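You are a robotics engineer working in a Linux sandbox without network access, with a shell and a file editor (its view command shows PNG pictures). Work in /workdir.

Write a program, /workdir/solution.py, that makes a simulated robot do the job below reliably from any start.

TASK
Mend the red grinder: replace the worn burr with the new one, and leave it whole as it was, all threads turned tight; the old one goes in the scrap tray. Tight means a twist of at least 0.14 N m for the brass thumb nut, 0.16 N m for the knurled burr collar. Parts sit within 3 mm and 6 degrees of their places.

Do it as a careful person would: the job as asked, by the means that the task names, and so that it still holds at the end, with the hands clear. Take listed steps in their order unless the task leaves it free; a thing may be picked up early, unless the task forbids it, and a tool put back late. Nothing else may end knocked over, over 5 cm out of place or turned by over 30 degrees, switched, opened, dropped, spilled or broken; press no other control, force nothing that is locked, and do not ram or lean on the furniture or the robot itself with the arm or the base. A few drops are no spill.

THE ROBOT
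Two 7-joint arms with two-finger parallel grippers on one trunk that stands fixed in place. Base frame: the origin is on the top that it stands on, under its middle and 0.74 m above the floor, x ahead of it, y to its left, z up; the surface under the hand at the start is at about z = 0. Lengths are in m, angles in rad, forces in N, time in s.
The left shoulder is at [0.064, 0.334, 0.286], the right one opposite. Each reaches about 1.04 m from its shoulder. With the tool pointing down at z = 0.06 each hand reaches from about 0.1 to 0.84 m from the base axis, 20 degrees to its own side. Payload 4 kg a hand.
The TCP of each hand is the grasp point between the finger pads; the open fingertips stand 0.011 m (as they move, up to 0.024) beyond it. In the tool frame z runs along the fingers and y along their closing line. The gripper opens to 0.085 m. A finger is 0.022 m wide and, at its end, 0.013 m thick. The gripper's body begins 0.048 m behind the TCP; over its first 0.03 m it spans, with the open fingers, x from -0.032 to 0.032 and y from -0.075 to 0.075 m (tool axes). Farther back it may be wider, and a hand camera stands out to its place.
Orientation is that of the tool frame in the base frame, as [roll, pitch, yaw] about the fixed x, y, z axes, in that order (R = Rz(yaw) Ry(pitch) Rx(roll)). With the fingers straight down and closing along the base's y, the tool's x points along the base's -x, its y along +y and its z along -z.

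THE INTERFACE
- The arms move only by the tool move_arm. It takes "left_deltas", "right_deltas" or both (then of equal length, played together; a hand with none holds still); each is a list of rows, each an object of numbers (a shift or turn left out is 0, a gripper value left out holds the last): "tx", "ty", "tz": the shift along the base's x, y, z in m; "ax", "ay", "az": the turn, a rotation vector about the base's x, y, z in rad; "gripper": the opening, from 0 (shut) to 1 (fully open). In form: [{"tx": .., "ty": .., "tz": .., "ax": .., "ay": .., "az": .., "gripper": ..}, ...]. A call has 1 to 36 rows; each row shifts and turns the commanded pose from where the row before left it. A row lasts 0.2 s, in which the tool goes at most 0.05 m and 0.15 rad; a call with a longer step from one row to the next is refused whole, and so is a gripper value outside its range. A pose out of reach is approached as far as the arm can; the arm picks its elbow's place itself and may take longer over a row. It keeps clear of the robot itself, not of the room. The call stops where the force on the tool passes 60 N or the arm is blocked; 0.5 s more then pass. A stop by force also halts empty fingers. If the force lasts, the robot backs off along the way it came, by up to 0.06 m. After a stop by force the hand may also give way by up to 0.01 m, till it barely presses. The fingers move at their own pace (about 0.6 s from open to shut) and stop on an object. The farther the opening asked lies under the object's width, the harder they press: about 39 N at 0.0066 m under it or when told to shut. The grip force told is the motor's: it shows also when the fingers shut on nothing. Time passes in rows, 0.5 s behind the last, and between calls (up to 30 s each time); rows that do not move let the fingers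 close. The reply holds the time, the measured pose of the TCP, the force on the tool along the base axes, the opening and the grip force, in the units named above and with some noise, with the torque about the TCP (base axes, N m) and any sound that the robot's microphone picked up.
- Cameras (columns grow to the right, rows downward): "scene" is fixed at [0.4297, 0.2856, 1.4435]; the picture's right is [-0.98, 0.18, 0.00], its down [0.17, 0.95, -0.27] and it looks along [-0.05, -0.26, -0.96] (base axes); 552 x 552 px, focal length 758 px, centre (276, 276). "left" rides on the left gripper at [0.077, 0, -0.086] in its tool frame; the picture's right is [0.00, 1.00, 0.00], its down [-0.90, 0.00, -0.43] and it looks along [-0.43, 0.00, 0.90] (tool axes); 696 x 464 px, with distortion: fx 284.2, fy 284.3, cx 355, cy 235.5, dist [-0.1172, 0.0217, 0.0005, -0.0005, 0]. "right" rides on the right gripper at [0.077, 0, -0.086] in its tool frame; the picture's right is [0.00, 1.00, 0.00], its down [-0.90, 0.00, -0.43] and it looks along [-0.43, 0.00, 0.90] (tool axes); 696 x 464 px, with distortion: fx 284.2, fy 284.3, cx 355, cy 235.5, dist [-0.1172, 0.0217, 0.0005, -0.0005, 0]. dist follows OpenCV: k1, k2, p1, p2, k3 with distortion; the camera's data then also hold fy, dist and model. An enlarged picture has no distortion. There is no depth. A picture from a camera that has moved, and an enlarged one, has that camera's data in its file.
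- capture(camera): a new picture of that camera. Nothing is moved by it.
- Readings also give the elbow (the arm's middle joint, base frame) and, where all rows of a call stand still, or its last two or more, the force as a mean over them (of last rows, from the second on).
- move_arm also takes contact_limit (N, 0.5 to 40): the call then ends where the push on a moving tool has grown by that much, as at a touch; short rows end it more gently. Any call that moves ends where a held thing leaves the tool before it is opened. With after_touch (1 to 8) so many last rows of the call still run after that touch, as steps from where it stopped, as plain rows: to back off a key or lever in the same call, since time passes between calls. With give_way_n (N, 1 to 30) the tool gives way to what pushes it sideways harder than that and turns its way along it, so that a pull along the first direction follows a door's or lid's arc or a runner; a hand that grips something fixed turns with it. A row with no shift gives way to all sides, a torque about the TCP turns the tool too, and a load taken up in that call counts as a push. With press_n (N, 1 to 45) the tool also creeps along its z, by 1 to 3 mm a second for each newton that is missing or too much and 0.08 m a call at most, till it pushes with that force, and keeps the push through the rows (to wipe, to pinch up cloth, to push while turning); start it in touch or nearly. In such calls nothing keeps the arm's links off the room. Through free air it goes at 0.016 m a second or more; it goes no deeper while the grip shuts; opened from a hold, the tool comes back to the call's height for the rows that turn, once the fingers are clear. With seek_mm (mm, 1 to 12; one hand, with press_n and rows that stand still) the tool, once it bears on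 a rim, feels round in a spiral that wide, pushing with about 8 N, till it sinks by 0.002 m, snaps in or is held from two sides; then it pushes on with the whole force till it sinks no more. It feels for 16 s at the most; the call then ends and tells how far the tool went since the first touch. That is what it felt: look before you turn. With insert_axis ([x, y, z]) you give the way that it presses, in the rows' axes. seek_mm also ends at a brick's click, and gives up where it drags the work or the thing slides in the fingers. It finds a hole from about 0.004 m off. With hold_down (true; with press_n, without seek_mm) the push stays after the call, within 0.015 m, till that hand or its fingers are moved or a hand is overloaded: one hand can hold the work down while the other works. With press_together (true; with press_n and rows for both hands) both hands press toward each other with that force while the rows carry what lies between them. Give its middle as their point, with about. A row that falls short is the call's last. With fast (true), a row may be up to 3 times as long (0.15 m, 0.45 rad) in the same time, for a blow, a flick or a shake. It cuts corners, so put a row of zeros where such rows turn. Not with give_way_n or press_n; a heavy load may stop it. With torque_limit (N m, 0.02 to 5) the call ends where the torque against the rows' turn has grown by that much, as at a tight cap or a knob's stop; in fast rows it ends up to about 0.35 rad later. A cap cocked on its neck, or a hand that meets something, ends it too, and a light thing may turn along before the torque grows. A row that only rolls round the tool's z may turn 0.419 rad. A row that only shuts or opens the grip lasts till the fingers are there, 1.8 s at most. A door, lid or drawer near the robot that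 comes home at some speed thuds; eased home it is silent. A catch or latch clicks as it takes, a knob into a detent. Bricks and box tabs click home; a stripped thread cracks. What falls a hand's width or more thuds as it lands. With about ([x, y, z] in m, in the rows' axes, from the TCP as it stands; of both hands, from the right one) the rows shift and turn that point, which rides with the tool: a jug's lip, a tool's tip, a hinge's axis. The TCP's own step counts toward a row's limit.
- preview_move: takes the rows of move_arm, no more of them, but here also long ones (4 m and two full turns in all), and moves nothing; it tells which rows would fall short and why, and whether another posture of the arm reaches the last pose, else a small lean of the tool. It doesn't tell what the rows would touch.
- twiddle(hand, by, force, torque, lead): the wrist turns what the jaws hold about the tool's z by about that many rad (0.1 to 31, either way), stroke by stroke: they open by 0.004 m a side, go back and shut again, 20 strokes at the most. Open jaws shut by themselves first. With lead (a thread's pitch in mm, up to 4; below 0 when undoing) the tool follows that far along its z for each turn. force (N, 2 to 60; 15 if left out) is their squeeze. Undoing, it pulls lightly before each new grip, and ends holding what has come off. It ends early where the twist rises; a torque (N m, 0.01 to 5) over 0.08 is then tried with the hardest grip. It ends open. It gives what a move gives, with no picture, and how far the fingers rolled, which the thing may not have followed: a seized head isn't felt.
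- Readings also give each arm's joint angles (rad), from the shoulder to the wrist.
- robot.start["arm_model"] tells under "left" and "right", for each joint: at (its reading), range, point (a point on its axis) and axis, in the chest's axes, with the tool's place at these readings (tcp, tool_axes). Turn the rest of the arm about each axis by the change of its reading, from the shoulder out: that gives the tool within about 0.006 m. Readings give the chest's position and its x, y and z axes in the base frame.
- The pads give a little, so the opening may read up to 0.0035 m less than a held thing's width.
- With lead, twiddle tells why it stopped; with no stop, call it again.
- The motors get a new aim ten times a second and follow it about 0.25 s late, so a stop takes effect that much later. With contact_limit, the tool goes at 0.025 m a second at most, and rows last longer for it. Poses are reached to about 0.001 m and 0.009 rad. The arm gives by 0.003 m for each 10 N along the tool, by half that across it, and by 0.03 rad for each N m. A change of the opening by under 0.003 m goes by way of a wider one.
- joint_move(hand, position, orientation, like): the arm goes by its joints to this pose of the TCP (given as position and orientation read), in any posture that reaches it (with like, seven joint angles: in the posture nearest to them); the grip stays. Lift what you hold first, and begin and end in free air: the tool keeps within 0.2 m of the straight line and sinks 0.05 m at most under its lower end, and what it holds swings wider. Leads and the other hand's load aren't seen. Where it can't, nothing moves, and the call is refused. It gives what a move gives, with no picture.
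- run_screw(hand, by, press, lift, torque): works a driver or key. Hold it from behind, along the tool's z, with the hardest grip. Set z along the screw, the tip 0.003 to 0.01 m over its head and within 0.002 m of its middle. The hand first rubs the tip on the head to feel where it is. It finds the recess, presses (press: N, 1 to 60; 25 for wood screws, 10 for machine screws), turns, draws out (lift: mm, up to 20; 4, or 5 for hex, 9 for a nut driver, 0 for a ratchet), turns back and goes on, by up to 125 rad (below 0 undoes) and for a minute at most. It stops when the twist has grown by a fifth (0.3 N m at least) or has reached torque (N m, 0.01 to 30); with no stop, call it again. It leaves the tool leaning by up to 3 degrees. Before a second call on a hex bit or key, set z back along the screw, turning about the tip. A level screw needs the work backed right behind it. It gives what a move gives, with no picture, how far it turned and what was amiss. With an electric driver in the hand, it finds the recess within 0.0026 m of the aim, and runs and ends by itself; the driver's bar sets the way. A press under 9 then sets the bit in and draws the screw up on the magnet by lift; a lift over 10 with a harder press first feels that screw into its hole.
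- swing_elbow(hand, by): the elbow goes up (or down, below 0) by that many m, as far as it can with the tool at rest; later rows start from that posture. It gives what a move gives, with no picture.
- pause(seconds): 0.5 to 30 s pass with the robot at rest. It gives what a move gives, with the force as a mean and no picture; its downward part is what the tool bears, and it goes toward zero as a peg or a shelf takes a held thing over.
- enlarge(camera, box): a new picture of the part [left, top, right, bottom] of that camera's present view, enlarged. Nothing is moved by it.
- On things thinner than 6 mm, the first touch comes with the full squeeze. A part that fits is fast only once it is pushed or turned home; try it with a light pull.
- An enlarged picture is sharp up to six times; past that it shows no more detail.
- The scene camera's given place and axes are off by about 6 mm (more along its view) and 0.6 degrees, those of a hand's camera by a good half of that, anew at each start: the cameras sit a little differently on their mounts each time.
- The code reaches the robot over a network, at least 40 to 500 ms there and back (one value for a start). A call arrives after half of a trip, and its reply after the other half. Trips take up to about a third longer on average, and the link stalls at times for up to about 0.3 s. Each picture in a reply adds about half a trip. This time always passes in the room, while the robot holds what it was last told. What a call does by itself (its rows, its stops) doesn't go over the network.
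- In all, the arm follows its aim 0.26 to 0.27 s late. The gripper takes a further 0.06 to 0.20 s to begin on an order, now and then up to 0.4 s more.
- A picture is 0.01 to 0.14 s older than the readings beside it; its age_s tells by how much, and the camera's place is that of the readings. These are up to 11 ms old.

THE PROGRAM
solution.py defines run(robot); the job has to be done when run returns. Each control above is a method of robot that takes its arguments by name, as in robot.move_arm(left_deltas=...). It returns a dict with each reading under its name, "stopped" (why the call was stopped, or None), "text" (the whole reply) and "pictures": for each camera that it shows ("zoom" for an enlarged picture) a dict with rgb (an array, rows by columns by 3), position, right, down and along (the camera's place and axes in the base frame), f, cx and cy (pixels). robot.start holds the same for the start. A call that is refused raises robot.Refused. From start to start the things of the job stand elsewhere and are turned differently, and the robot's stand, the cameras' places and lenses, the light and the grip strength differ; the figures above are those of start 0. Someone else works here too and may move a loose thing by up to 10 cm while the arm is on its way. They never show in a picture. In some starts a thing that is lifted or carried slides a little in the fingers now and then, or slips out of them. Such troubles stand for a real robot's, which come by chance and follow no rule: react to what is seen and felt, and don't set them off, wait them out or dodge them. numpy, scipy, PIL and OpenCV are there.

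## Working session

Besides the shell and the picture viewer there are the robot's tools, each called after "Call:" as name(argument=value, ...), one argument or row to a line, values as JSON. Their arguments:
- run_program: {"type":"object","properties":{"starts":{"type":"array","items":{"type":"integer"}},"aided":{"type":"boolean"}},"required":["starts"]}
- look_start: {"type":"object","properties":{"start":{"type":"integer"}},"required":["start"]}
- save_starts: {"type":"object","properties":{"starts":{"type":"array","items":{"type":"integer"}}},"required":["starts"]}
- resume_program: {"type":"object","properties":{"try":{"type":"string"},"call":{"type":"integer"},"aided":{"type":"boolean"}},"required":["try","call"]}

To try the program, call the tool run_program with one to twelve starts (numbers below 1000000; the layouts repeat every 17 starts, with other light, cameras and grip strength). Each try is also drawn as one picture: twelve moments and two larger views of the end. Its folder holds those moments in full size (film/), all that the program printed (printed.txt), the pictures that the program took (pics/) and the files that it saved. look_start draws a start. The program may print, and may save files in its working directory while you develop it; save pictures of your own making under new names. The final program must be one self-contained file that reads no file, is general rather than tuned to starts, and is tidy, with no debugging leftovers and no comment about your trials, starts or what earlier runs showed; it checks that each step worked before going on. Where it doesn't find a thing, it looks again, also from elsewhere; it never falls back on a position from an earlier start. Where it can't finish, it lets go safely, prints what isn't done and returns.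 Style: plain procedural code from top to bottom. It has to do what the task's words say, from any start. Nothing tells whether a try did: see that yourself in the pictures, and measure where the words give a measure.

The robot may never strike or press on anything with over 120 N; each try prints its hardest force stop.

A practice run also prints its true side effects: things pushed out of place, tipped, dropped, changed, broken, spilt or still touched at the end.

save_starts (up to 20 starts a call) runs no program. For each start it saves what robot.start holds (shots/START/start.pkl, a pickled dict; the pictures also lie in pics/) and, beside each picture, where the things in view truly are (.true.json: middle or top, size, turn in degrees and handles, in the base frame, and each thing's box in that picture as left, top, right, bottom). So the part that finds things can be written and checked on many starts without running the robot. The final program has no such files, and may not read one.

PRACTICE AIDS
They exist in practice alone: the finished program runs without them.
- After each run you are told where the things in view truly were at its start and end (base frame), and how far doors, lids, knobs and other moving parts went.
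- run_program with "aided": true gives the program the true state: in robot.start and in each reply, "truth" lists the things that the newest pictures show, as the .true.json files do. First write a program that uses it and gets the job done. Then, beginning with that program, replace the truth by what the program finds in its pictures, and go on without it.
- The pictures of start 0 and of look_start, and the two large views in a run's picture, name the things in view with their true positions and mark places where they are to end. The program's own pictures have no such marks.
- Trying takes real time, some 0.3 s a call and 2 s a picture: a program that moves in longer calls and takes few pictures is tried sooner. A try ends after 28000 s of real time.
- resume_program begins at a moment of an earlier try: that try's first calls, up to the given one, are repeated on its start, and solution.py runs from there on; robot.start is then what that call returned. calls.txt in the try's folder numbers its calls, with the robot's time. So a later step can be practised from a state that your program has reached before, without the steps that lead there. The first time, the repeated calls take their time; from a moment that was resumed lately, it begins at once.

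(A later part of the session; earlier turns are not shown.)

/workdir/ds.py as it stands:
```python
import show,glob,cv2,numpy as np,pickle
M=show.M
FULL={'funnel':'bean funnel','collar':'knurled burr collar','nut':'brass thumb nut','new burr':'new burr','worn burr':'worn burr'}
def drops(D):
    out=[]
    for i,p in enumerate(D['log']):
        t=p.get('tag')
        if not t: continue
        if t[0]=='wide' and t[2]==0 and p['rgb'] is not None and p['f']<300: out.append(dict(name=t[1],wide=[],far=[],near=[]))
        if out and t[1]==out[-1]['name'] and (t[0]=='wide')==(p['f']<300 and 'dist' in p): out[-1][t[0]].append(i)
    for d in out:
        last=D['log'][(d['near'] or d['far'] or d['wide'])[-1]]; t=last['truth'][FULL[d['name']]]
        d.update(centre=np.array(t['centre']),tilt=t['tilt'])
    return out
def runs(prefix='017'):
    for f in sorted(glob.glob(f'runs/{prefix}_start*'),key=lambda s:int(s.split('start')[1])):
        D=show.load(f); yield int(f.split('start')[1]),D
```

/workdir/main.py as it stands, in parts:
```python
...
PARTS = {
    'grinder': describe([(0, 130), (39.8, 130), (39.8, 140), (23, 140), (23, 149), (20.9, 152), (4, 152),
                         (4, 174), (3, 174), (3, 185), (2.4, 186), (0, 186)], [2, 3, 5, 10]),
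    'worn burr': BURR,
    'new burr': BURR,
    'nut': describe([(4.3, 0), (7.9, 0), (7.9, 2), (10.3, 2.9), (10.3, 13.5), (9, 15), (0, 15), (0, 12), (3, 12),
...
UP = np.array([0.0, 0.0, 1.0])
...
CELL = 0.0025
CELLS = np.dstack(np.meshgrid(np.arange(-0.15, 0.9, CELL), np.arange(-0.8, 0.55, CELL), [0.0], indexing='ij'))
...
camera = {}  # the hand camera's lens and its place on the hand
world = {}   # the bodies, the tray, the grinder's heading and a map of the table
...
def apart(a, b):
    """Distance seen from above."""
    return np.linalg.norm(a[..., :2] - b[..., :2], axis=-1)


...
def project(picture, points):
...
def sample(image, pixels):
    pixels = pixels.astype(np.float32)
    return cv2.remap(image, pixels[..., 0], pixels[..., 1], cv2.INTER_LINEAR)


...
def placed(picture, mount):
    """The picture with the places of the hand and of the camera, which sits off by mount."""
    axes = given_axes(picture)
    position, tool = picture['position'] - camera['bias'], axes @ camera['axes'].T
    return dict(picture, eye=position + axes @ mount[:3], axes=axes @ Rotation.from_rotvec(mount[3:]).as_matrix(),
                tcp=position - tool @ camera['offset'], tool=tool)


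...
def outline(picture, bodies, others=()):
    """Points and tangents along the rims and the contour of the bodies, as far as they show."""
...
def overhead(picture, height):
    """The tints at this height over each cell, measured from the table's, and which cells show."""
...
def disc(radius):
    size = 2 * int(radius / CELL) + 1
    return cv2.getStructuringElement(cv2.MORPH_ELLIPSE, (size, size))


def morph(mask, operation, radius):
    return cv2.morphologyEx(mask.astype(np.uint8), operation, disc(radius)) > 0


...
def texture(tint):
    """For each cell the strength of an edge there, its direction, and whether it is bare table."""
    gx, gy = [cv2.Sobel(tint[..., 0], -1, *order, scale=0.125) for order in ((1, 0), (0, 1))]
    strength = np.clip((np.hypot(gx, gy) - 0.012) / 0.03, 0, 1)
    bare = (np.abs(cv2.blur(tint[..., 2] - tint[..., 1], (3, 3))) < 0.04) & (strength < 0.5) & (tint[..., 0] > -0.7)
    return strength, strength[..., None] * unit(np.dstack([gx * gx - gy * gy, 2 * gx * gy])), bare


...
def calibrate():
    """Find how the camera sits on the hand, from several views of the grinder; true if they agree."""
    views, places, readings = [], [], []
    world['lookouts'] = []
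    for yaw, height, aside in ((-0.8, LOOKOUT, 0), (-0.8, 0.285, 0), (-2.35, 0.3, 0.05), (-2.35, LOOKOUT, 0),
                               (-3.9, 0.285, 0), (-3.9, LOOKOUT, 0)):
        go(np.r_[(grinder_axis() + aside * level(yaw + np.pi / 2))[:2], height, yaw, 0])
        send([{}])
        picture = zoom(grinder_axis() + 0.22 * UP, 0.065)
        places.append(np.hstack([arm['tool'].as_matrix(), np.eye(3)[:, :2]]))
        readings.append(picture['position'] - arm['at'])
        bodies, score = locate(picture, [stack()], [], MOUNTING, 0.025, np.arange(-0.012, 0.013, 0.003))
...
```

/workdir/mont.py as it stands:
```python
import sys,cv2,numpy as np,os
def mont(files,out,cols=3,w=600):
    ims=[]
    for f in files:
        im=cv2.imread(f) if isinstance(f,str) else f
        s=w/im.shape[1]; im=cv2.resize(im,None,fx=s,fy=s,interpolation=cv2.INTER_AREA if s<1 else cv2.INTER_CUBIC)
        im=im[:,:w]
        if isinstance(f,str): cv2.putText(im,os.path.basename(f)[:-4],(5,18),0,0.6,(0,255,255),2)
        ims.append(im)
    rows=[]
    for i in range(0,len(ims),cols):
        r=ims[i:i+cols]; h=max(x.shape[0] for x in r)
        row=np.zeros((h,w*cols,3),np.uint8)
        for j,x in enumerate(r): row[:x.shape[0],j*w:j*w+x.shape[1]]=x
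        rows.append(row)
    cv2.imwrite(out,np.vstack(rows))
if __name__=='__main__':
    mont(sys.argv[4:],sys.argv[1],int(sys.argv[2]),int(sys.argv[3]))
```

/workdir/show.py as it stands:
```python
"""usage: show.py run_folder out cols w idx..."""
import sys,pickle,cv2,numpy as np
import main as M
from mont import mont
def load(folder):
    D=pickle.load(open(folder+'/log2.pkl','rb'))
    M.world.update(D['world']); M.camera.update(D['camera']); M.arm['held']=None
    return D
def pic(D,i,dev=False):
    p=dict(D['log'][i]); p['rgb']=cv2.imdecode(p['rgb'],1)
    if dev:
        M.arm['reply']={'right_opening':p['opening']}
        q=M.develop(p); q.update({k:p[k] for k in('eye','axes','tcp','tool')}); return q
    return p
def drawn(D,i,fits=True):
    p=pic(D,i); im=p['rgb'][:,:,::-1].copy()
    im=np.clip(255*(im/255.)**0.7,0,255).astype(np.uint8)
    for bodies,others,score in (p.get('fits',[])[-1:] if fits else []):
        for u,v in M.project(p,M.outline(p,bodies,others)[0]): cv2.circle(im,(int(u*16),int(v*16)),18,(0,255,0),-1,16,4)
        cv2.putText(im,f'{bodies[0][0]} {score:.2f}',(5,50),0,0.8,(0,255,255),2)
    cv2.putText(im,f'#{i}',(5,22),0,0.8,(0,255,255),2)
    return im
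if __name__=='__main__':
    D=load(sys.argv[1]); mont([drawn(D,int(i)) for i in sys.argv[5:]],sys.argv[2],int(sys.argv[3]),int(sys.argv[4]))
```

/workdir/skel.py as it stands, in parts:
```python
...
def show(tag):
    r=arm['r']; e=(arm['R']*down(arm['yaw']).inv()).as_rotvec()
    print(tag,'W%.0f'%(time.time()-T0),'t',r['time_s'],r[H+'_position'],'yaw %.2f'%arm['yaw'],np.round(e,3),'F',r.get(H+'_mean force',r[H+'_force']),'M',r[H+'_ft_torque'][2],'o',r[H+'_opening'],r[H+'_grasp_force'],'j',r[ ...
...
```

```bash
cd /workdir && awk '/> fit new burr/{p=1} p' runs/018_start18/out.txt | sed -E 's/ +/ /g' | cut -c1-220 | head -150
```

```text
 185 370.0 > fit new burr
 185 370.0 > find new burr
 187 373.3 examine #26 0.86 <new burr [277.0, -28.7, 0.0] t0> err [-0.0, 0.3, 0.0] t0 0.7s
 187 373.3 colour new burr [-0.289, -0.006, -0.05] True
 187 373.3 < find <new burr [277.0, -28.7, 0.0] t0>
 187 373.3 > pick <new burr [277.0, -28.7, 0.0] t0> [0.277, -0.029, 0.024, -2.4, 0.0]
 190 376.9 pick #27 0.76 <new burr [276.9, -28.8, 0.0] t0> err [-0.1, 0.2, 0.0] t0 0.1s
 192 378.3 close_on [0.2771, -0.0282, 0.0229] F [0.4, 0.1, -0.3] M 0.02 o 0.0543 j7 -0.892 e 0.6055
 195 384.6 < pick True
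 195 384.6 > seat new burr
 196 384.6 travel [0.3759, -0.0878, 0.1639] F [0.3, -0.8, 2.1] M -0.04 o 0.0001 j7 -0.361 e 0.6556 stopped in row 9 (right hand): the held thing left the tool; the commanded pose is now the measured one
The new burr slipped out of the fingers.
 196 387.0 > find new burr
 197 388.7 > search new burr [0.376, -0.088, 0.164]
 200 392.2 examine #29 0.71 <new burr [317.6, -53.7, 19.0] t115> err [0.9, 1.0, 0.0] t115 0.7s
 200 392.2 colour new burr [-0.362, 0.008, -0.001] True
 200 392.2 < search <new burr [317.6, -53.7, 19.0] t115>
 200 392.2 < find <new burr [317.6, -53.7, 19.0] t115>
 200 392.2 > turn_up <new burr [317.6, -53.7, 19.0] t115>
 201 392.2 > pick <new burr [317.6, -53.7, 19.0] t115> [0.31, -0.046, 0.026, -3.921, 0.838]
 204 398.1 pick #30 0.70 <new burr [317.1, -54.5, 19.1] t115> err [0.4, 0.2, -0.0] t115 0.1s
 206 399.5 close_on [0.3084, -0.0459, 0.0234] F [0.0, -0.6, -0.2] M -0.04 o 0.0544 j7 -2.843 e 0.5246
 210 407.3 < pick True
 210 407.3 > free_spot [0.838, -0.663]
 212 407.3 preview row 6, 7 (row 6: joint 6 at its end (1 is at the shoulder); short by 0.014 m and 
 214 407.3 preview row 5, 6 (row 5: joint 6 at its end (1 is at the shoulder); short by 0.015 m and 
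 216 407.3 preview row 4, 5 (row 4: joint 6 at its end (1 is at the shoulder); short by 0.042 m and 
 217 407.3 preview row 4, 5 (row 4: joint 4 at its end (1 is at the shoulder); short by 0.009 m and 
 218 407.3 preview row 3, 4, 5, 6, 7, 8 (row 3: joint 4 at its end (1 is at the shoulder); short by 
 220 407.3 < free_spot [[0.41, 0.08, 0.0],-3.000]
 221 407.3 travel [0.3909, 0.0445, 0.1019] F [0.4, -0.2, -1.3] M -0.04 o 0.0 j7 -1.208 e 0.5537 stopped in row 14 (right hand): the held thing left the tool; the commanded pose is now the measured one
The new burr slipped out of the fingers.
 221 413.3 > find new burr
 222 415.0 > search new burr [0.391, 0.044, 0.102]
 225 417.3 examine #32 0.61 <new burr [348.7, -13.3, 18.9] t114> err [0.3, 0.6, -0.0] t114 0.8s
 225 417.3 colour new burr [-0.299, -0.005, -0.012] True
 225 417.3 < search <new burr [348.7, -13.3, 18.9] t114>
 225 417.3 < find <new burr [348.7, -13.3, 18.9] t114>
 225 417.3 > turn_up <new burr [348.7, -13.3, 18.9] t114>
 225 417.3 > pick <new burr [348.7, -13.3, 18.9] t114> [0.347, -0.011, 0.028, -0.95, 0.0]
 228 426.1 pick #33 0.59 <new burr [348.5, -13.5, 19.0] t114> err [0.0, 0.3, 0.0] t114 0.1s
 230 427.4 close_on [0.3459, -0.0091, 0.0348] F [-0.2, 0.3, 0.9] M 0.03 o 0.0544 j7 0.394 e 0.518 stopped in row 11 (right hand): the force on the tool changed by as much as was asked; the commanded pose now lies on the 
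 232 432.8 < pick False
 232 432.8 > find new burr
 234 434.1 examine #34 0.66 <new burr [348.3, -13.6, 18.9] t114> err [-0.1, 0.3, 0.0] t114 0.6s
 234 434.1 colour new burr [-0.734, -0.016, -0.049] True
 234 434.1 < find <new burr [348.3, -13.6, 18.9] t114>
 234 434.1 > turn_up <new burr [348.3, -13.6, 18.9] t114>
 234 434.1 > pick <new burr [348.3, -13.6, 18.9] t114> [0.347, -0.011, 0.028, -0.947, 0.0]
 237 437.5 pick #35 0.61 <new burr [348.5, -13.4, 18.9] t114> err [0.1, 0.4, -0.0] t114 0.1s
 239 438.9 close_on [0.3473, -0.0114, 0.035] F [0.4, 0.2, 1.3] M 0.0 o 0.0544 j7 0.407 e 0.5166 stopped in row 11 (right hand): the force on the tool changed by as much as was asked; the commanded pose now lies on the ro
 241 444.1 < pick False
 241 444.1 > find new burr
 243 445.4 examine #36 0.64 <new burr [348.3, -13.4, 19.0] t114> err [-0.1, 0.4, 0.0] t114 0.8s
 243 445.4 colour new burr [-0.797, -0.026, -0.057] True
 243 445.4 < find <new burr [348.3, -13.4, 19.0] t114>
 243 445.4 > turn_up <new burr [348.3, -13.4, 19.0] t114>
 243 445.4 > pick <new burr [348.3, -13.4, 19.0] t114> [0.347, -0.011, 0.028, -0.947, 0.0]
 246 449.2 pick #37 0.63 <new burr [348.1, -13.5, 18.9] t114> err [-0.3, 0.4, -0.0] t114 0.1s
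 248 450.5 close_on [0.3463, -0.0119, 0.0351] F [0.3, -0.1, 0.7] M -0.01 o 0.0544 j7 0.417 e 0.5195 stopped in row 11 (right hand): the force on the tool changed by as much as was asked; the commanded pose now lies on th
 250 455.7 < pick False
 250 455.7 > find new burr
 252 457.0 examine #38 0.66 <new burr [348.2, -13.4, 19.0] t114> err [-0.2, 0.4, -0.0] t114 0.5s
 252 457.0 colour new burr [-0.818, -0.034, -0.052] True
 252 457.0 < find <new burr [348.2, -13.4, 19.0] t114>
 252 457.0 > turn_up <new burr [348.2, -13.4, 19.0] t114>
 252 457.0 > pick <new burr [348.2, -13.4, 19.0] t114> [0.347, -0.011, 0.028, -0.946, 0.0]
 255 460.5 pick #39 0.61 <new burr [348.2, -13.4, 19.0] t114> err [-0.2, 0.5, -0.0] t114 0.1s
 257 461.8 close_on [0.3465, -0.0112, 0.0351] F [0.3, -0.6, 0.7] M -0.02 o 0.0544 j7 0.419 e 0.5225 stopped in row 11 (right hand): the force on the tool changed by as much as was asked; the commanded pose now lies on th
 259 466.9 < pick False
 259 466.9 > find new burr
 261 468.2 examine #40 0.65 <new burr [348.4, -13.4, 18.9] t114> err [-0.0, 0.5, -0.0] t114 0.5s
 261 468.2 colour new burr [-0.717, -0.016, -0.047] True
 261 468.2 < find <new burr [348.4, -13.4, 18.9] t114>
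 261 468.2 > turn_up <new burr [348.4, -13.4, 18.9] t114>
 261 468.2 > pick <new burr [348.4, -13.4, 18.9] t114> [0.347, -0.011, 0.028, -0.947, 0.0]
 264 471.7 pick #41 0.62 <new burr [348.2, -13.3, 18.9] t114> err [-0.2, 0.5, -0.0] t114 0.1s
 266 472.9 close_on [0.3468, -0.0106, 0.035] F [-1.2, 0.8, 1.5] M 0.02 o 0.0544 j7 0.419 e 0.5241 stopped in row 11 (right hand): the force on the tool changed by as much as was asked; the commanded pose now lies on the 
 268 478.1 < pick False
 268 478.1 > find new burr
 270 479.4 examine #42 0.65 <new burr [348.4, -13.4, 18.9] t114> err [-0.0, 0.5, -0.0] t114 0.5s
 270 479.4 colour new burr [-0.727, -0.016, -0.046] True
 270 479.4 < find <new burr [348.4, -13.4, 18.9] t114>
 270 479.4 > turn_up <new burr [348.4, -13.4, 18.9] t114>
 270 479.4 > pick <new burr [348.4, -13.4, 18.9] t114> [0.347, -0.011, 0.028, -0.946, 0.0]
 273 482.9 pick #43 0.60 <new burr [348.4, -13.5, 18.9] t114> err [-0.1, 0.3, -0.0] t114 0.1s
 275 484.1 close_on [0.3469, -0.0108, 0.0351] F [0.1, -0.1, 1.6] M -0.01 o 0.0544 j7 0.433 e 0.5241 stopped in row 11 (right hand): the force on the tool changed by as much as was asked; the commanded pose now lies on th
 277 489.3 < pick False
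 277 489.3 > find new burr
 279 490.6 examine #44 0.66 <new burr [348.4, -13.5, 19.0] t114> err [0.0, 0.3, 0.0] t114 0.5s
 279 490.6 colour new burr [-0.746, -0.016, -0.05] True
 279 490.6 < find <new burr [348.4, -13.5, 19.0] t114>
 279 490.6 > turn_up <new burr [348.4, -13.5, 19.0] t114>
 279 490.6 > pick <new burr [348.4, -13.5, 19.0] t114> [0.347, -0.011, 0.028, -0.947, 0.0]
 282 494.1 pick #45 0.60 <new burr [348.4, -13.2, 18.9] t114> err [0.0, 0.7, -0.0] t114 0.1s
 284 495.4 close_on [0.3467, -0.012, 0.0348] F [0.3, 0.0, 1.1] M 0.03 o 0.0544 j7 0.428 e 0.5265 stopped in row 11 (right hand): the force on the tool changed by as much as was asked; the commanded pose now lies on the r
 286 500.6 < pick False
 286 500.6 > find new burr
 288 501.9 examine #46 0.63 <new burr [348.3, -13.3, 19.0] t114> err [-0.2, 0.5, 0.0] t114 0.5s
 288 501.9 colour new burr [-0.77, -0.016, -0.053] True
 288 501.9 < find <new burr [348.3, -13.3, 19.0] t114>
 288 501.9 > turn_up <new burr [348.3, -13.3, 19.0] t114>
 288 501.9 > pick <new burr [348.3, -13.3, 19.0] t114> [0.347, -0.011, 0.028, -0.942, 0.0]
 291 505.3 pick #47 0.59 <new burr [348.3, -13.5, 18.9] t114> err [-0.2, 0.4, -0.0] t114 0.1s
 293 506.6 close_on [0.3467, -0.01, 0.0352] F [-0.6, -0.3, 2.1] M 0.04 o 0.0544 j7 0.45 e 0.5255 stopped in row 11 (right hand): the force on the tool changed by as much as was asked; the commanded pose now lies on the r
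 295 511.8 < pick False
 295 511.8 > find new burr
 297 513.1 examine #48 0.62 <new burr [348.3, -13.5, 18.9] t114> err [-0.1, 0.4, -0.0] t114 0.5s
 297 513.1 colour new burr [-0.776, -0.016, -0.046] True
 297 513.1 < find <new burr [348.3, -13.5, 18.9] t114>
 297 513.1 > turn_up <new burr [348.3, -13.5, 18.9] t114>
 297 513.1 > pick <new burr [348.3, -13.5, 18.9] t114> [0.347, -0.011, 0.028, -0.946, 0.0]
 300 516.5 pick #49 0.61 <new burr [348.2, -13.5, 18.9] t114> err [-0.2, 0.4, -0.1] t114 0.1s
 302 517.9 close_on [0.3467, -0.0115, 0.0349] F [0.6, -0.2, 2.5] M 0.03 o 0.0544 j7 0.442 e 0.5351 stopped in row 11 (right hand): the force on the tool changed by as much as was asked; the commanded pose now lies on the
 304 523.0 < pick False
 304 523.0 > find new burr
 306 524.3 examine #50 0.61 <new burr [348.3, -13.4, 19.0] t114> err [-0.0, 0.4, 0.0] t114 0.6s
 306 524.3 colour new burr [-0.668, -0.016, -0.055] True
 306 524.3 < find <new burr [348.3, -13.4, 19.0] t114>
 306 524.3 > turn_up <new burr [348.3, -13.4, 19.0] t114>
 306 524.3 > pick <new burr [348.3, -13.4, 19.0] t114> [0.347, -0.011, 0.028, -0.95, 0.0]
 309 527.8 pick #51 0.58 <new burr [348.4, -13.5, 19.0] t114> err [-0.1, 0.4, 0.0] t114 0.1s
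 311 529.1 close_on [0.3464, -0.0118, 0.0352] F [0.0, -1.2, 0.0] M -0.01 o 0.0544 j7 0.442 e 0.5321 stopped in row 11 (right hand): the force on the tool changed by as much as was asked; the commanded pose now lies on th
 313 534.2 < pick False
Stopped: the new burr could not be fitted. Not done: fit the new burr, fit the nut, fit the collar, fit the funnel, check the worn burr
 313 534.2 > withdraw
 315 537.8 END minelbow 0.5089 wall 848 mount [-0.819, 0.601, 5.715, -1.217, 5.141, 1.582] bias [0.833, 0.066, 0.0] [76.733, -0.007, -86.11] heading 57.00000000000001
```

```bash
cd /workdir && tail -22 runs/018_start24/out.txt | cut -c1-200; echo; awk '/> fit new burr/{p=1} p' runs/018_start22/out.txt | sed -E 's/ +/ /g' | cut -c1-220 | head -60; echo;  awk '/> fit new burr/{p=1} p' runs/018_start17/out.txt | sed -E 's/ +/ /g' | cut -c1-220 | head -40
```

```text
  74  138.6       comes_free [0.3201, -0.1599, 0.1974] F [0.88, 1.31, -9.51] M 0.0 o 0.0595 j7 1.03 e 0.5916
  78  147.7       unscrew [0.3205, -0.1594, 0.1991] F [-0.1, 0.2, -2.3] M 0.02 o 0.0597 j7 0.969 e 0.5671
  79  151.9       comes_free [0.3204, -0.1598, 0.201] F [-0.09, 0.01, -2.73] M 0.03 o 0.0597 j7 0.974 e 0.5681
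  80  153.7       comes_free [0.3204, -0.1595, 0.2038] F [0.0, -0.31, -2.34] M -0.01 o 0.0597 j7 0.977 e 0.571
  81  155.4       comes_free [0.3199, -0.1597, 0.2149] F [0.6, 0.1, -2.6] M 0.01 o 0.0597 j7 0.993 e 0.5738
  81  157.3    < unscrew True
  82  160.0   > park
  82  160.0    > free_spot
  83  160.0    < free_spot [[0.59, -0.28, 0.0],-2.400]
  85  164.7      set_down [0.5903, -0.28, 0.0558] F [0.5, 0.8, -2.4] M 0.0 o 0.0597 j7 -0.038 e 0.4992 stopped in row 11 (right hand): the force on the tool changed by as much as was asked; the comman
  87  170.3   > find collar
  89  171.7      examine #18 0.77 <collar [590.2, -279.7, 0.0] t0> err [0.2, 0.2, 0.0] t0 1.0s
  89  171.7      colour collar [-0.845, -0.001, 0.011] True
  89  171.7   < find <collar [590.2, -279.7, 0.0] t0>
  89  171.7  > remove nut
  89  171.7   > find nut
  91  176.0      see_axis #19 0.74 <grinder [320.3, -159.9, -0.0] t0>  0.1s
  93  177.9      see_axis #20 0.74 <grinder [320.3, -159.9, 0.0] t0>  0.2s
  95  179.9      see_axis #21 0.74 <grinder [320.2, -159.9, 0.0] t0>  0.1s
Stopped: the grinder does not show clearly. Not done: take off the nut, take off the worn burr, fit the new burr, fit the nut, fit the collar, fit the funnel, check the worn burr
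  95  179.9  > withdraw
  97  183.3  END minelbow 0.4992 wall 346 mount [1.41, 1.943, 1.811, -7.877, 6.686, -2.611] bias [-0.914, 0.772, 0.0] [76.792, 0.177, -86.126] heading 27.0

 183 408.7 > fit new burr
 183 408.7 > find new burr
 185 412.6 examine #27 0.89 <new burr [290.6, -77.5, 0.1] t0> err [-0.4, 0.5, 0.1] t0 0.9s
 185 412.6 colour new burr [-0.704, 0.004, -0.02] True
 185 412.6 < find <new burr [290.6, -77.5, 0.1] t0>
 185 412.6 > pick <new burr [290.6, -77.5, 0.1] t0> [0.291, -0.078, 0.024, -2.4, 0.0]
 188 417.1 pick #28 0.80 <new burr [290.7, -77.5, 0.1] t0> err [-0.3, 0.5, 0.1] t0 0.1s
 190 418.9 close_on [0.2906, -0.078, 0.0231] F [0.0, -0.6, 0.2] M 0.0 o 0.054 j7 -0.829 e 0.6172
 192 424.8 < pick True
 192 424.8 > seat new burr
 193 424.8 travel [0.4189, -0.2168, 0.1801] F [0.1, 0.3, 0.3] M 0.0 o 0.0 j7 0.009 e 0.6644 stopped in row 10 (right hand): the held thing left the tool; the commanded pose is now the measured one
The new burr slipped out of the fingers.
 193 427.5 > find new burr
 194 429.4 > search new burr [0.419, -0.217, 0.18]
 197 433.1 examine #30 0.51 <new burr [284.7, -350.2, 19.0] t114> err [-124.6, -136.5, 2.0] t0 0.8s
 197 433.1 examine #30 0.66 <new burr [289.0, -361.4, 19.2] t114> err [-120.3, -147.7, 2.3] t0 1.2s
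 197 433.1 colour new burr [0.157, 0.069, 0.058] True
 197 433.1 < search <new burr [289.0, -361.4, 19.2] t114>
 197 433.1 < find <new burr [289.0, -361.4, 19.2] t114>
 197 433.1 > turn_up <new burr [289.0, -361.4, 19.2] t114>
 197 433.1 > pick <new burr [289.0, -361.4, 19.2] t114> [0.291, -0.359, 0.028, -2.222, 0.0]
 202 453.5 pick #31 0.36 <new burr [295.4, -357.5, 19.3] t115> err [-113.7, -144.0, 2.3] t0 0.1s
 202 453.5 < pick False
 202 453.5 > find new burr
 205 456.8 examine #32 0.63 <new burr [299.1, -369.5, 18.6] t113> err [-110.0, -155.9, 1.9] t0 0.7s
 205 456.8 colour new burr [0.222, 0.065, 0.058] True
 205 456.8 < find <new burr [299.1, -369.5, 18.6] t113>
 205 456.8 > turn_up <new burr [299.1, -369.5, 18.6] t113>
 205 456.8 > pick <new burr [299.1, -369.5, 18.6] t113> [0.301, -0.367, 0.027, -2.243, 0.0]
 209 462.0 pick #33 0.32 <new burr [301.9, -362.5, 18.7] t113> err [-107.2, -148.8, 2.0] t0 0.1s
 209 462.0 < pick False
 209 462.0 > find new burr
 212 465.3 examine #34 0.40 <new burr [289.9, -352.7, 19.0] t115> err [-118.5, -139.9, 2.0] t0 0.8s
 212 465.3 examine #34 0.41 <new burr [286.2, -346.1, 27.0] t115> err [-123.6, -132.2, 9.9] t0 1.3s
 212 465.3 > search new burr [0.306, -0.361, 0.014]
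 215 472.7 examine #36 0.25 <new burr [393.2, -453.7, 19.1] t115> err [-30.1, -256.7, 2.0] t0 0.6s
 216 472.7 examine #37 0.81 <new burr [415.4, -205.0, 0.0] t0> err [-0.6, 0.0, 0.0] t0 1.0s
 216 472.7 colour new burr [-0.254, 0.04, -0.006] True
 216 472.7 < search <new burr [415.4, -205.0, 0.0] t0>
 216 472.7 < find <new burr [415.4, -205.0, 0.0] t0>
 216 472.7 > pick <new burr [415.4, -205.0, 0.0] t0> [0.415, -0.205, 0.024, -0.9, 0.0]
 220 486.2 pick #38 0.78 <new burr [416.5, -204.7, 0.0] t0> err [0.5, 0.3, 0.0] t0 0.1s
 222 488.1 close_on [0.4163, -0.2036, 0.0526] F [-0.8, 1.6, -0.1] M 0.02 o 0.0542 j7 1.094 e 0.5992 stopped in row 5 (right hand): the force on the tool changed by as much as was asked; the commanded pose now lies on the
 224 492.4 < pick False
 224 492.4 > find new burr
 226 493.9 examine #39 0.88 <new burr [416.0, -204.8, 0.0] t0> err [0.1, 0.2, 0.0] t0 0.6s
 226 493.9 colour new burr [-0.308, 0.005, -0.006] True
 226 493.9 < find <new burr [416.0, -204.8, 0.0] t0>
 226 493.9 > pick <new burr [416.0, -204.8, 0.0] t0> [0.416, -0.205, 0.024, -0.9, 0.0]
 230 499.0 pick #40 0.82 <new burr [416.2, -204.7, 0.0] t0> err [0.2, 0.3, 0.0] t0 0.1s
 232 500.8 close_on [0.4153, -0.2049, 0.0525] F [0.1, 0.6, 1.5] M -0.01 o 0.0542 j7 1.103 e 0.5996 stopped in row 5 (right hand): the force on the tool changed by as much as was asked; the commanded pose now lies on the 
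 234 505.2 < pick False
 234 505.2 > find new burr
 236 506.6 examine #41 0.88 <new burr [415.9, -205.0, -0.0] t0> err [-0.1, 0.0, -0.0] t0 0.7s
 236 506.6 colour new burr [-0.4, 0.005, -0.006] True
 236 506.6 < find <new burr [415.9, -205.0, -0.0] t0>
 236 506.6 > pick <new burr [415.9, -205.0, -0.0] t0> [0.416, -0.205, 0.024, -0.9, 0.0]
 240 511.8 pick #42 0.84 <new burr [416.2, -204.7, 0.0] t0> err [0.3, 0.3, 0.0] t0 0.1s
 242 513.5 close_on [0.4171, -0.2051, 0.0528] F [-1.1, -0.3, 1.0] M 0.04 o 0.0542 j7 1.117 e 0.5977 stopped in row 5 (right hand): the force on the tool changed by as much as was asked; the commanded pose now lies on the
 244 517.9 < pick False

 169 366.9 > fit new burr
 169 366.9 > find new burr
 171 370.4 examine #27 0.87 <new burr [298.9, 38.6, -0.0] t0> err [-0.2, 0.6, -0.0] t0 0.6s
 171 370.4 colour new burr [-0.389, -0.003, -0.018] True
 171 370.4 < find <new burr [298.9, 38.6, -0.0] t0>
 171 370.4 > pick <new burr [298.9, 38.6, -0.0] t0> [0.299, 0.039, 0.024, -3.0, 0.0]
 174 374.5 pick #28 0.84 <new burr [298.9, 38.6, -0.0] t0> err [-0.2, 0.6, -0.0] t0 0.1s
 176 376.1 close_on [0.2988, 0.0383, 0.0233] F [-0.1, 1.1, -0.4] M 0.02 o 0.0543 j7 -1.276 e 0.5881
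 178 381.8 < pick True
 178 381.8 > seat new burr
 179 381.8 travel [0.4353, -0.125, 0.2287] F [0.1, -0.9, -0.6] M 0.0 o 0.0001 j7 -0.12 e 0.6659 stopped in row 12 (right hand): the held thing left the tool; the commanded pose is now the measured one
The new burr slipped out of the fingers.
 179 384.9 > find new burr
 182 388.4 examine_axis #29 0.27 <new burr [446.0, -135.5, 160.4] t1> err [88.2, -95.3, 160.4] t0 0.1s
 182 388.4 > search new burr [0.435, -0.125, 0.229]
 185 392.6 examine #31 0.79 <new burr [357.8, -39.4, 0.0] t0> err [-0.2, 0.6, 0.0] t0 0.9s
 185 392.6 colour new burr [-0.335, 0.031, 0.003] True
 185 392.6 < search <new burr [357.8, -39.4, 0.0] t0>
 185 392.6 < find <new burr [357.8, -39.4, 0.0] t0>
 185 392.6 > pick <new burr [357.8, -39.4, 0.0] t0> [0.358, -0.039, 0.024, -1.5, 0.0]
 188 401.5 pick #32 0.77 <new burr [358.2, -39.8, 0.1] t0> err [0.2, 0.2, 0.1] t0 0.1s
 190 403.2 close_on [0.357, -0.0387, 0.0232] F [0.4, -0.2, -0.1] M -0.04 o 0.0541 j7 0.065 e 0.5687
 193 410.6 < pick True
 193 410.6 > seat new burr
 195 413.4 see_axis #33 0.67 <grinder [446.7, -137.4, 0.3] t0> 0.1s
 196 413.4 see_held #34 0.74 <new burr [446.3, -137.1, 205.5] t0> err [0.3, -0.1, -0.5] t0 0.1s
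 197 413.4 seat [0.4468, -0.1362, 0.2118] F [0.1, -0.1, -1.1] M -0.01 o 0.0336 j7 -0.108 e 0.6541
 201 420.1 seat [0.447, -0.1369, 0.1756] F [-0.7, 0.3, 0.4] M 0.02 o 0.0336 j7 -0.141 e 0.643 stopped in row 29 (right hand): the force on the tool changed by as much as was asked; the commanded pose now lies on the row'
 202 426.7 see_held #35 0.67 <new burr [446.6, -137.7, 152.1] t1> err [0.7, 0.4, 0.1] t0 0.1s
 202 426.7 < seat True
 204 429.9 > find new burr
 206 431.4 see_axis #36 0.69 <grinder [446.4, -137.2, 0.3] t0> 0.1s
 207 431.4 examine_axis #37 0.76 <new burr [445.4, -138.3, 150.2] t1> err [-0.5, -0.2, -1.8] t0 0.1s
 207 431.4 colour new burr [-0.717, 0.006, -0.055] True
 207 431.4 < find <new burr [445.4, -138.3, 150.2] t1>
 207 431.4 > fit nut
 207 431.4 > find nut
 209 435.2 examine #38 0.82 <nut [408.9, 0.9, 0.0] t0> err [-0.1, 0.8, -0.5] t0 0.7s
 209 435.2 colour nut [-1.007, 0.314, 1.206] True
 209 435.2 < find <nut [408.9, 0.9, 0.0] t0>
```

```bash
cd /workdir && python3 - <<'E'
import show
from mont import mont
D=show.load('runs/018_start18'); D2=show.load('runs/018_start24'); D3=show.load('runs/018_start22')
print(len(D2['log']),len(D3['log']))
ims=[show.drawn(D,i) for i in (32,33,35)]+[show.drawn(D2,i) for i in (len(D2['log'])-3,len(D2['log'])-1)]+[show.drawn(D3,i) for i in (-1,-2,-10)]
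mont(ims,'v/a.png',4,400)
E
```

```text
22 55
```

View /workdir/v/a.png

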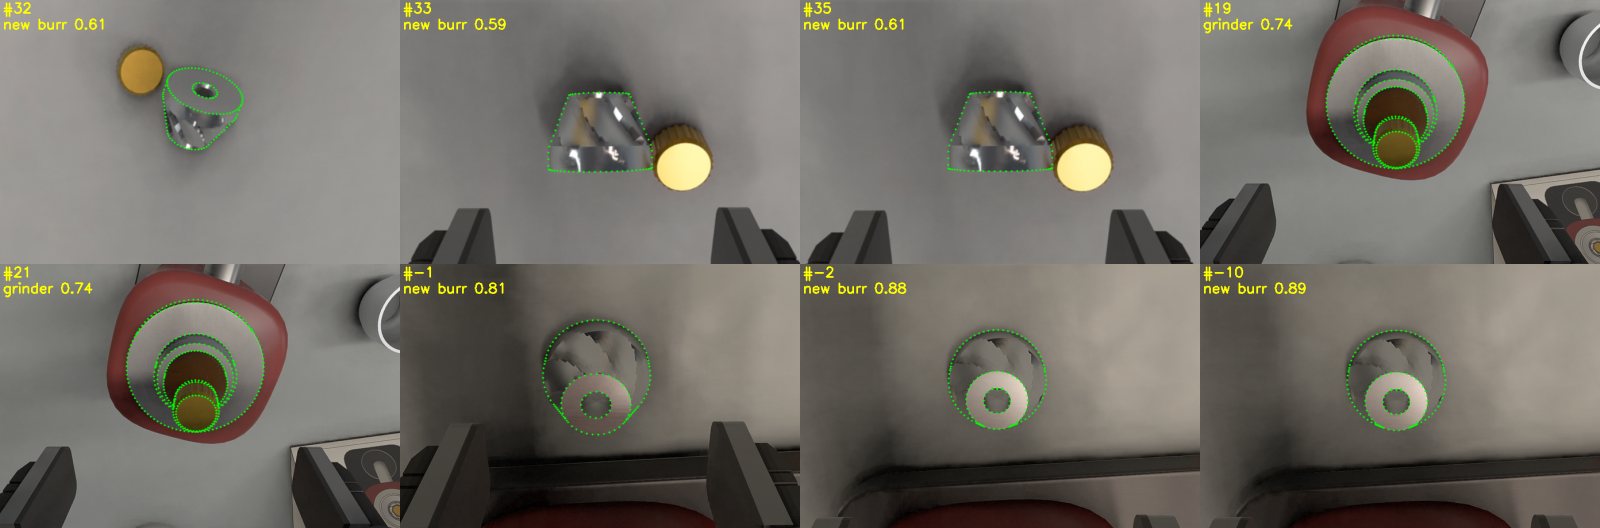

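```bash
cd /workdir && sed -n 80,100p runs/018_start24/calls.txt | cut -c1-260; grep -n "set_down" runs/018_start24/out.txt | cut -c1-400; python3 - <<'E'
import show,numpy as np
D=show.load('runs/018_start24')
for i in range(10,22):
    p=D['log'][i]; print(i,p['call'],np.round(p['tcp']*1000,1), [ (b[0][0],np.round(b[0][1]*1000,1)) for b,o,s in p.get('fits',[])])
E
```

```text
80 155.4 s move_arm
81 157.3 s move_arm
82 160.0 s move_arm
83 160.5 s preview_move
84 164.7 s move_arm
85 167.7 s move_arm
86 169.2 s move_arm
87 170.3 s move_arm
88 171.7 s move_arm
89 171.9 s enlarge
90 176.0 s move_arm
91 176.2 s enlarge
92 177.9 s move_arm
93 178.2 s enlarge
94 179.9 s move_arm
95 180.1 s enlarge
96 181.8 s move_arm
97 183.3 s move_arm
25:  41   66.9      set_down [0.4499, -0.2798, 0.0483] F [-0.1, 0.0, 0.2] M 0.0 o 0.0596 j7 0.463 e 0.6319 stopped in row 14 (right hand): the force on the tool changed by as much as was asked; the commanded pose now lies on the row's line, as far
55:  85  164.7      set_down [0.5903, -0.28, 0.0558] F [0.5, 0.8, -2.4] M 0.0 o 0.0597 j7 -0.038 e 0.4992 stopped in row 11 (right hand): the force on the tool changed by as much as was asked; the commanded pose now lies on the row's line, as far
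10 26 [ 313.2 -151.7  420.7] []
11 28 [300.4  80.5 451.1] []
12 29 [300.4  80.4 451.2] [('new burr', array([340.6,  59.1,   0. ]))]
13 31 [ 318.1 -161.   297.3] [('grinder', array([ 3.196e+02, -1.599e+02,  1.000e-01]))]
14 32 [ 318.1 -160.8  297.3] [('funnel', array([ 319.9, -159.9,  195.3]))]
15 45 [ 449.4 -279.4  130.6] [('funnel', array([ 450.2, -280. ,    0. ]))]
16 47 [ 319.9 -159.4  249.3] [('grinder', array([ 320.2, -159.8,    0. ]))]
17 48 [ 319.8 -159.3  249.2] [('collar', array([ 320.4, -159.8,  139.9]))]
18 89 [ 589.3 -279.7  131.5] [('collar', array([ 590.2, -279.7,    0. ]))]
19 91 [ 313.6 -159.8  236.7] [('grinder', array([ 320.3, -159.9,   -0. ]))]
20 93 [ 313.7 -159.8  236.7] [('grinder', array([ 320.3, -159.9,    0. ]))]
21 95 [ 313.7 -159.8  236.7] [('grinder', array([ 320.2, -159.9,    0. ]))]
```

```bash
cd /workdir && grep -c "search" runs/018*/out.txt; grep -B3 -A12 "slipped" runs/018_start22/out.txt | head -30 | cut -c1-200; cat > t11.py <<'E'
import ds,show,cv2,numpy as np,pickle
from main import *
import main as M
def covered(picture,bodies):
    mask=np.zeros(picture['rgb'].shape[:2],np.uint8)
    for body in bodies:
        pts=outline(picture,[body])[0]
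        if len(pts)>5: cv2.fillConvexPoly(mask,cv2.convexHull(project(picture,pts).astype(np.int32)),1)
    return mask
def change(picture,before,name,bodies):
    h=PARTS[name]['radius']*0.6
    (t1,s1),(t0,s0)=overhead(picture,h),overhead(before,h)
    new=np.maximum(texture(t1)[0]-cv2.dilate(texture(t0)[0],disc(0.005)),0)
    known=morph(sample(covered(picture,bodies),project(picture,CELLS+h*UP))>0,cv2.MORPH_DILATE,0.008)
    seen=morph(s1&s0,cv2.MORPH_ERODE,0.005)&~known
    return new*seen,seen
R=[];ims=[]
for s,D in ds.runs('017'):
    for d in ds.drops(D):
        name=d['name']; tot=0;cnt=0
        if d['centre'][2]>0.12 or d['centre'][2]<-0.05: continue
        for i in d['wide']:
            p=show.pic(D,i); k=p['tag'][2]; b=show.pic(D,D['world']['lookouts'][k][1]); b=placed(b,camera['mount'])
            new,seen=change(p,b,name,[x for n,x in p['bodies'].items() if n!=name])
            tot=tot+new; cnt=cnt+seen
        r=PARTS[name]['radius']
        merit=cv2.GaussianBlur((tot/np.maximum(cnt,1)).astype(np.float32),(0,0),0.7*r/CELL)*morph(world['table'],cv2.MORPH_DILATE,0.03)
        peaks=(merit==cv2.dilate(merit,disc(2*r)))&(merit>0.005)
        o=np.argsort(-merit[peaks]); P=CELLS[peaks][o]; m=merit[peaks][o]
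        dist=apart(P,d['centre']); hit=np.where(dist<0.035)[0]
        print(s,name,np.round(d['centre'],3),d['tilt'],'rank',hit[:1],np.round(dist[hit[:1]]*1000),np.round(m[hit[:1]],3),'top',np.round(m[:4],3))
        if not len(hit) or hit[0]>1:
            im=cv2.cvtColor(np.clip(tot/np.maximum(cnt,1)*255+40*(cnt>0),0,255).astype(np.uint8),cv2.COLOR_GRAY2BGR)
            cv2.circle(im,(int((d['centre'][1]+0.8)/CELL),int((d['centre'][0]+0.15)/CELL)),16,(0,0,255),1); cv2.putText(im,f'{s} {name}',(5,22),0,0.8,(0,255,255),2); ims.append(im)
from mont import mont
mont(ims[:9],'v/a.png',3,540)
E
python3 t11.py
```

```text
runs/018_start17/out.txt:2
runs/018_start18/out.txt:4
runs/018_start19/out.txt:0
runs/018_start20/out.txt:2
runs/018_start21/out.txt:0
runs/018_start22/out.txt:4
runs/018_start23/out.txt:0
runs/018_start24/out.txt:0
runs/018_start25/out.txt:0
runs/018_start26/out.txt:0
runs/018_start27/out.txt:0
runs/018_start28/out.txt:0
  40   81.4    > free_spot
  41   81.4    < free_spot [[0.59, -0.4, 0.0],-2.400]
  42   81.4      travel [0.4748, -0.278, 0.2715] F [0.0, -0.1, 0.0] M -0.01 o 0.0 j7 0.709 e 0.6889 stopped in row 1 (right hand): the held thing left the tool; the commanded pose is now the measured 
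The funnel slipped out of the fingers.
  42   83.2   > find funnel
  45   86.8      examine_axis #15 0.91 <funnel [475.4, -277.6, 195.2] t0> err [-0.6, 0.4, 0.2] t0 0.2s
  45   86.8      colour funnel [-1.079, 0.219, 0.309] True
  45   86.8   < find <funnel [475.4, -277.6, 195.2] t0>
  45   86.8   > take_off <funnel [475.4, -277.6, 195.2] t0>
  48   90.6      close_on [0.4752, -0.2773, 0.2426] F [0.6, 0.4, -0.4] M 0.02 o 0.0804 j7 0.71 e 0.6826
  50   99.4   > park
  50   99.4    > free_spot
  51   99.4    < free_spot [[0.59, -0.4, 0.0],-2.400]
  53  103.4      set_down [0.5905, -0.3997, 0.0479] F [0.0, 0.0, -0.1] M -0.02 o 0.0595 j7 1.058 e 0.5728 stopped in row 13 (right hand): the force on the tool changed by as much as was asked; the com
  55  109.5   > find funnel
  57  111.0      examine #16 0.88 <funnel [590.7, -399.4, 0.0] t0> err [-0.3, -0.4, 0.0] t0 1.7s
--
 192  424.8   < pick True
 192  424.8   > seat new burr
 193  424.8      travel [0.4189, -0.2168, 0.1801] F [0.1, 0.3, 0.3] M 0.0 o 0.0 j7 0.009 e 0.6644 stopped in row 10 (right hand): the held thing left the tool; the commanded pose is now the measured o
The new burr slipped out of the fingers.
 193  427.5   > find new burr
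 194  429.4    > search new burr [0.419, -0.217, 0.18]
 197  433.1       examine #30 0.51 <new burr [284.7, -350.2, 19.0] t114> err [-124.6, -136.5, 2.0] t0 0.8s
 197  433.1       examine #30 0.66 <new burr [289.0, -361.4, 19.2] t114> err [-120.3, -147.7, 2.3] t0 1.2s
 197  433.1       colour new burr [0.157, 0.069, 0.058] True
 197  433.1    < search <new burr [289.0, -361.4, 19.2] t114>
 197  433.1   < find <new burr [289.0, -361.4, 19.2] t114>
 197  433.1   > turn_up <new burr [289.0, -361.4, 19.2] t114>
 197  433.1    > pick <new burr [289.0, -361.4, 19.2] t114> [0.291, -0.359, 0.028, -2.222, 0.0]
0 nut [ 0.359 -0.17   0.008] 0 rank [0] [12.] [0.499] top [0.499 0.29  0.106 0.101]
0 worn burr [ 0.417 -0.053  0.014] 115 rank [0] [14.] [0.288] top [0.288 0.22  0.12  0.083]
2 funnel [ 0.386 -0.424  0.03 ] 90 rank [0] [14.] [0.786] top [0.786 0.089 0.066 0.016]
2 collar [-0.163  0.096  0.03 ] 90 rank [0] [15.] [0.717] top [0.717 0.444 0.033 0.032]
3 funnel [ 0.457 -0.09   0.029] 73 rank [0] [5.] [0.767] top [0.767 0.012 0.012 0.009]
3 collar [ 0.575 -0.024  0.033] 0 rank [] [] [] top [0.688 0.198 0.034 0.024]
5 funnel [ 0.573 -0.42   0.028] 180 rank [0] [4.] [0.814] top [0.814 0.011 0.006]
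5 collar [ 0.163 -0.309  0.033] 0 rank [0] [11.] [0.588] top [0.588 0.274 0.028 0.014]
5 nut [ 0.205 -0.298  0.01 ] 52 rank [0] [11.] [0.91] top [0.91  0.72  0.621 0.295]
5 new burr [ 0.336 -0.165  0.012] 0 rank [0] [1.] [0.797] top [0.797 0.45  0.412 0.049]
6 funnel [ 0.425 -0.207  0.029] 73 rank [0] [6.] [0.706] top [0.706 0.022 0.009 0.007]
6 collar [ 0.373 -0.183  0.03 ] 90 rank [1] [27.] [0.525] top [0.782 0.525 0.049 0.037]
6 nut [ 0.536 -0.27   0.01 ] 52 rank [0] [6.] [0.973] top [0.973 0.972 0.964 0.95 ]
7 funnel [ 0.187 -0.189  0.028] 180 rank [0] [12.] [0.673] top [0.673 0.036 0.03  0.006]
7 collar [0.3   0.006 0.033] 0 rank [0] [8.] [0.807] top [0.807 0.231 0.082 0.065]
7 nut [ 0.332 -0.266  0.01 ] 90 rank [2] [6.] [0.683] top [0.719 0.684 0.683 0.674]
7 worn burr [0.303 0.008 0.049] 107 rank [] [] [] top [0.459 0.443 0.148 0.092]
7 new burr [ 0.261 -0.208  0.021] 45 rank [2] [19.] [0.225] top [0.472 0.448 0.225 0.112]
9 funnel [ 0.419 -0.404  0.029] 73 rank [0] [14.] [0.684] top [0.684 0.078 0.06  0.03 ]
9 collar [ 0.133 -0.264  0.033] 180 rank [0] [8.] [0.728] top [0.728 0.329 0.061 0.031]
9 nut [ 0.378 -0.35   0.01 ] 52 rank [0] [3.] [0.948] top [0.948 0.56  0.511 0.21 ]
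9 worn burr [ 0.31  -0.329  0.014] 115 rank [2] [31.] [0.326] top [0.523 0.375 0.326 0.257]
11 funnel [ 0.259 -0.304  0.028] 180 rank [0] [12.] [0.614] top [0.614 0.077 0.037 0.029]
12 funnel [ 0.198 -0.029  0.028] 73 rank [0] [12.] [0.618] top [0.618 0.053 0.045 0.021]
12 nut [ 0.149 -0.195  0.008] 0 rank [2] [13.] [0.769] top [0.884 0.789 0.769 0.627]
12 worn burr [ 0.299 -0.243  0.012] 0 rank [2] [4.] [0.493] top [0.715 0.606 0.493 0.439]
12 new burr [ 0.137 -0.262  0.014] 115 rank [0] [10.] [0.815] top [0.815 0.725 0.603 0.455]
14 collar [0.151 0.088 0.033] 0 rank [0] [26.] [0.817] top [0.817 0.058 0.03  0.017]
15 funnel [ 0.276 -0.154  0.029] 73 rank [0] [19.] [0.628] top [0.628 0.03  0.03  0.016]
15 nut [ 0.708 -0.406  0.01 ] 90 rank [0] [3.] [0.967] top [0.967 0.673 0.519 0.462]
15 worn burr [ 0.377 -0.031  0.014] 115 rank [0] [16.] [0.478] top [0.478 0.263 0.262 0.081]
15 new burr [ 0.43  -0.024  0.012] 0 rank [0] [4.] [0.781] top [0.781 0.578 0.237 0.089]
16 funnel [ 0.501 -0.011  0.028] 0 rank [0] [16.] [0.71] top [0.71  0.02  0.011 0.01 ]
16 collar [ 0.616 -0.25   0.03 ] 90 rank [0] [12.] [0.829] top [0.829 0.334 0.032 0.022]
16 nut [0.279 0.019 0.01 ] 90 rank [3] [10.] [0.735] top [0.852 0.801 0.76  0.735]
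16 worn burr [ 0.245 -0.092  0.014] 115 rank [0] [6.] [0.831] top [0.831 0.61  0.556 0.155]
```

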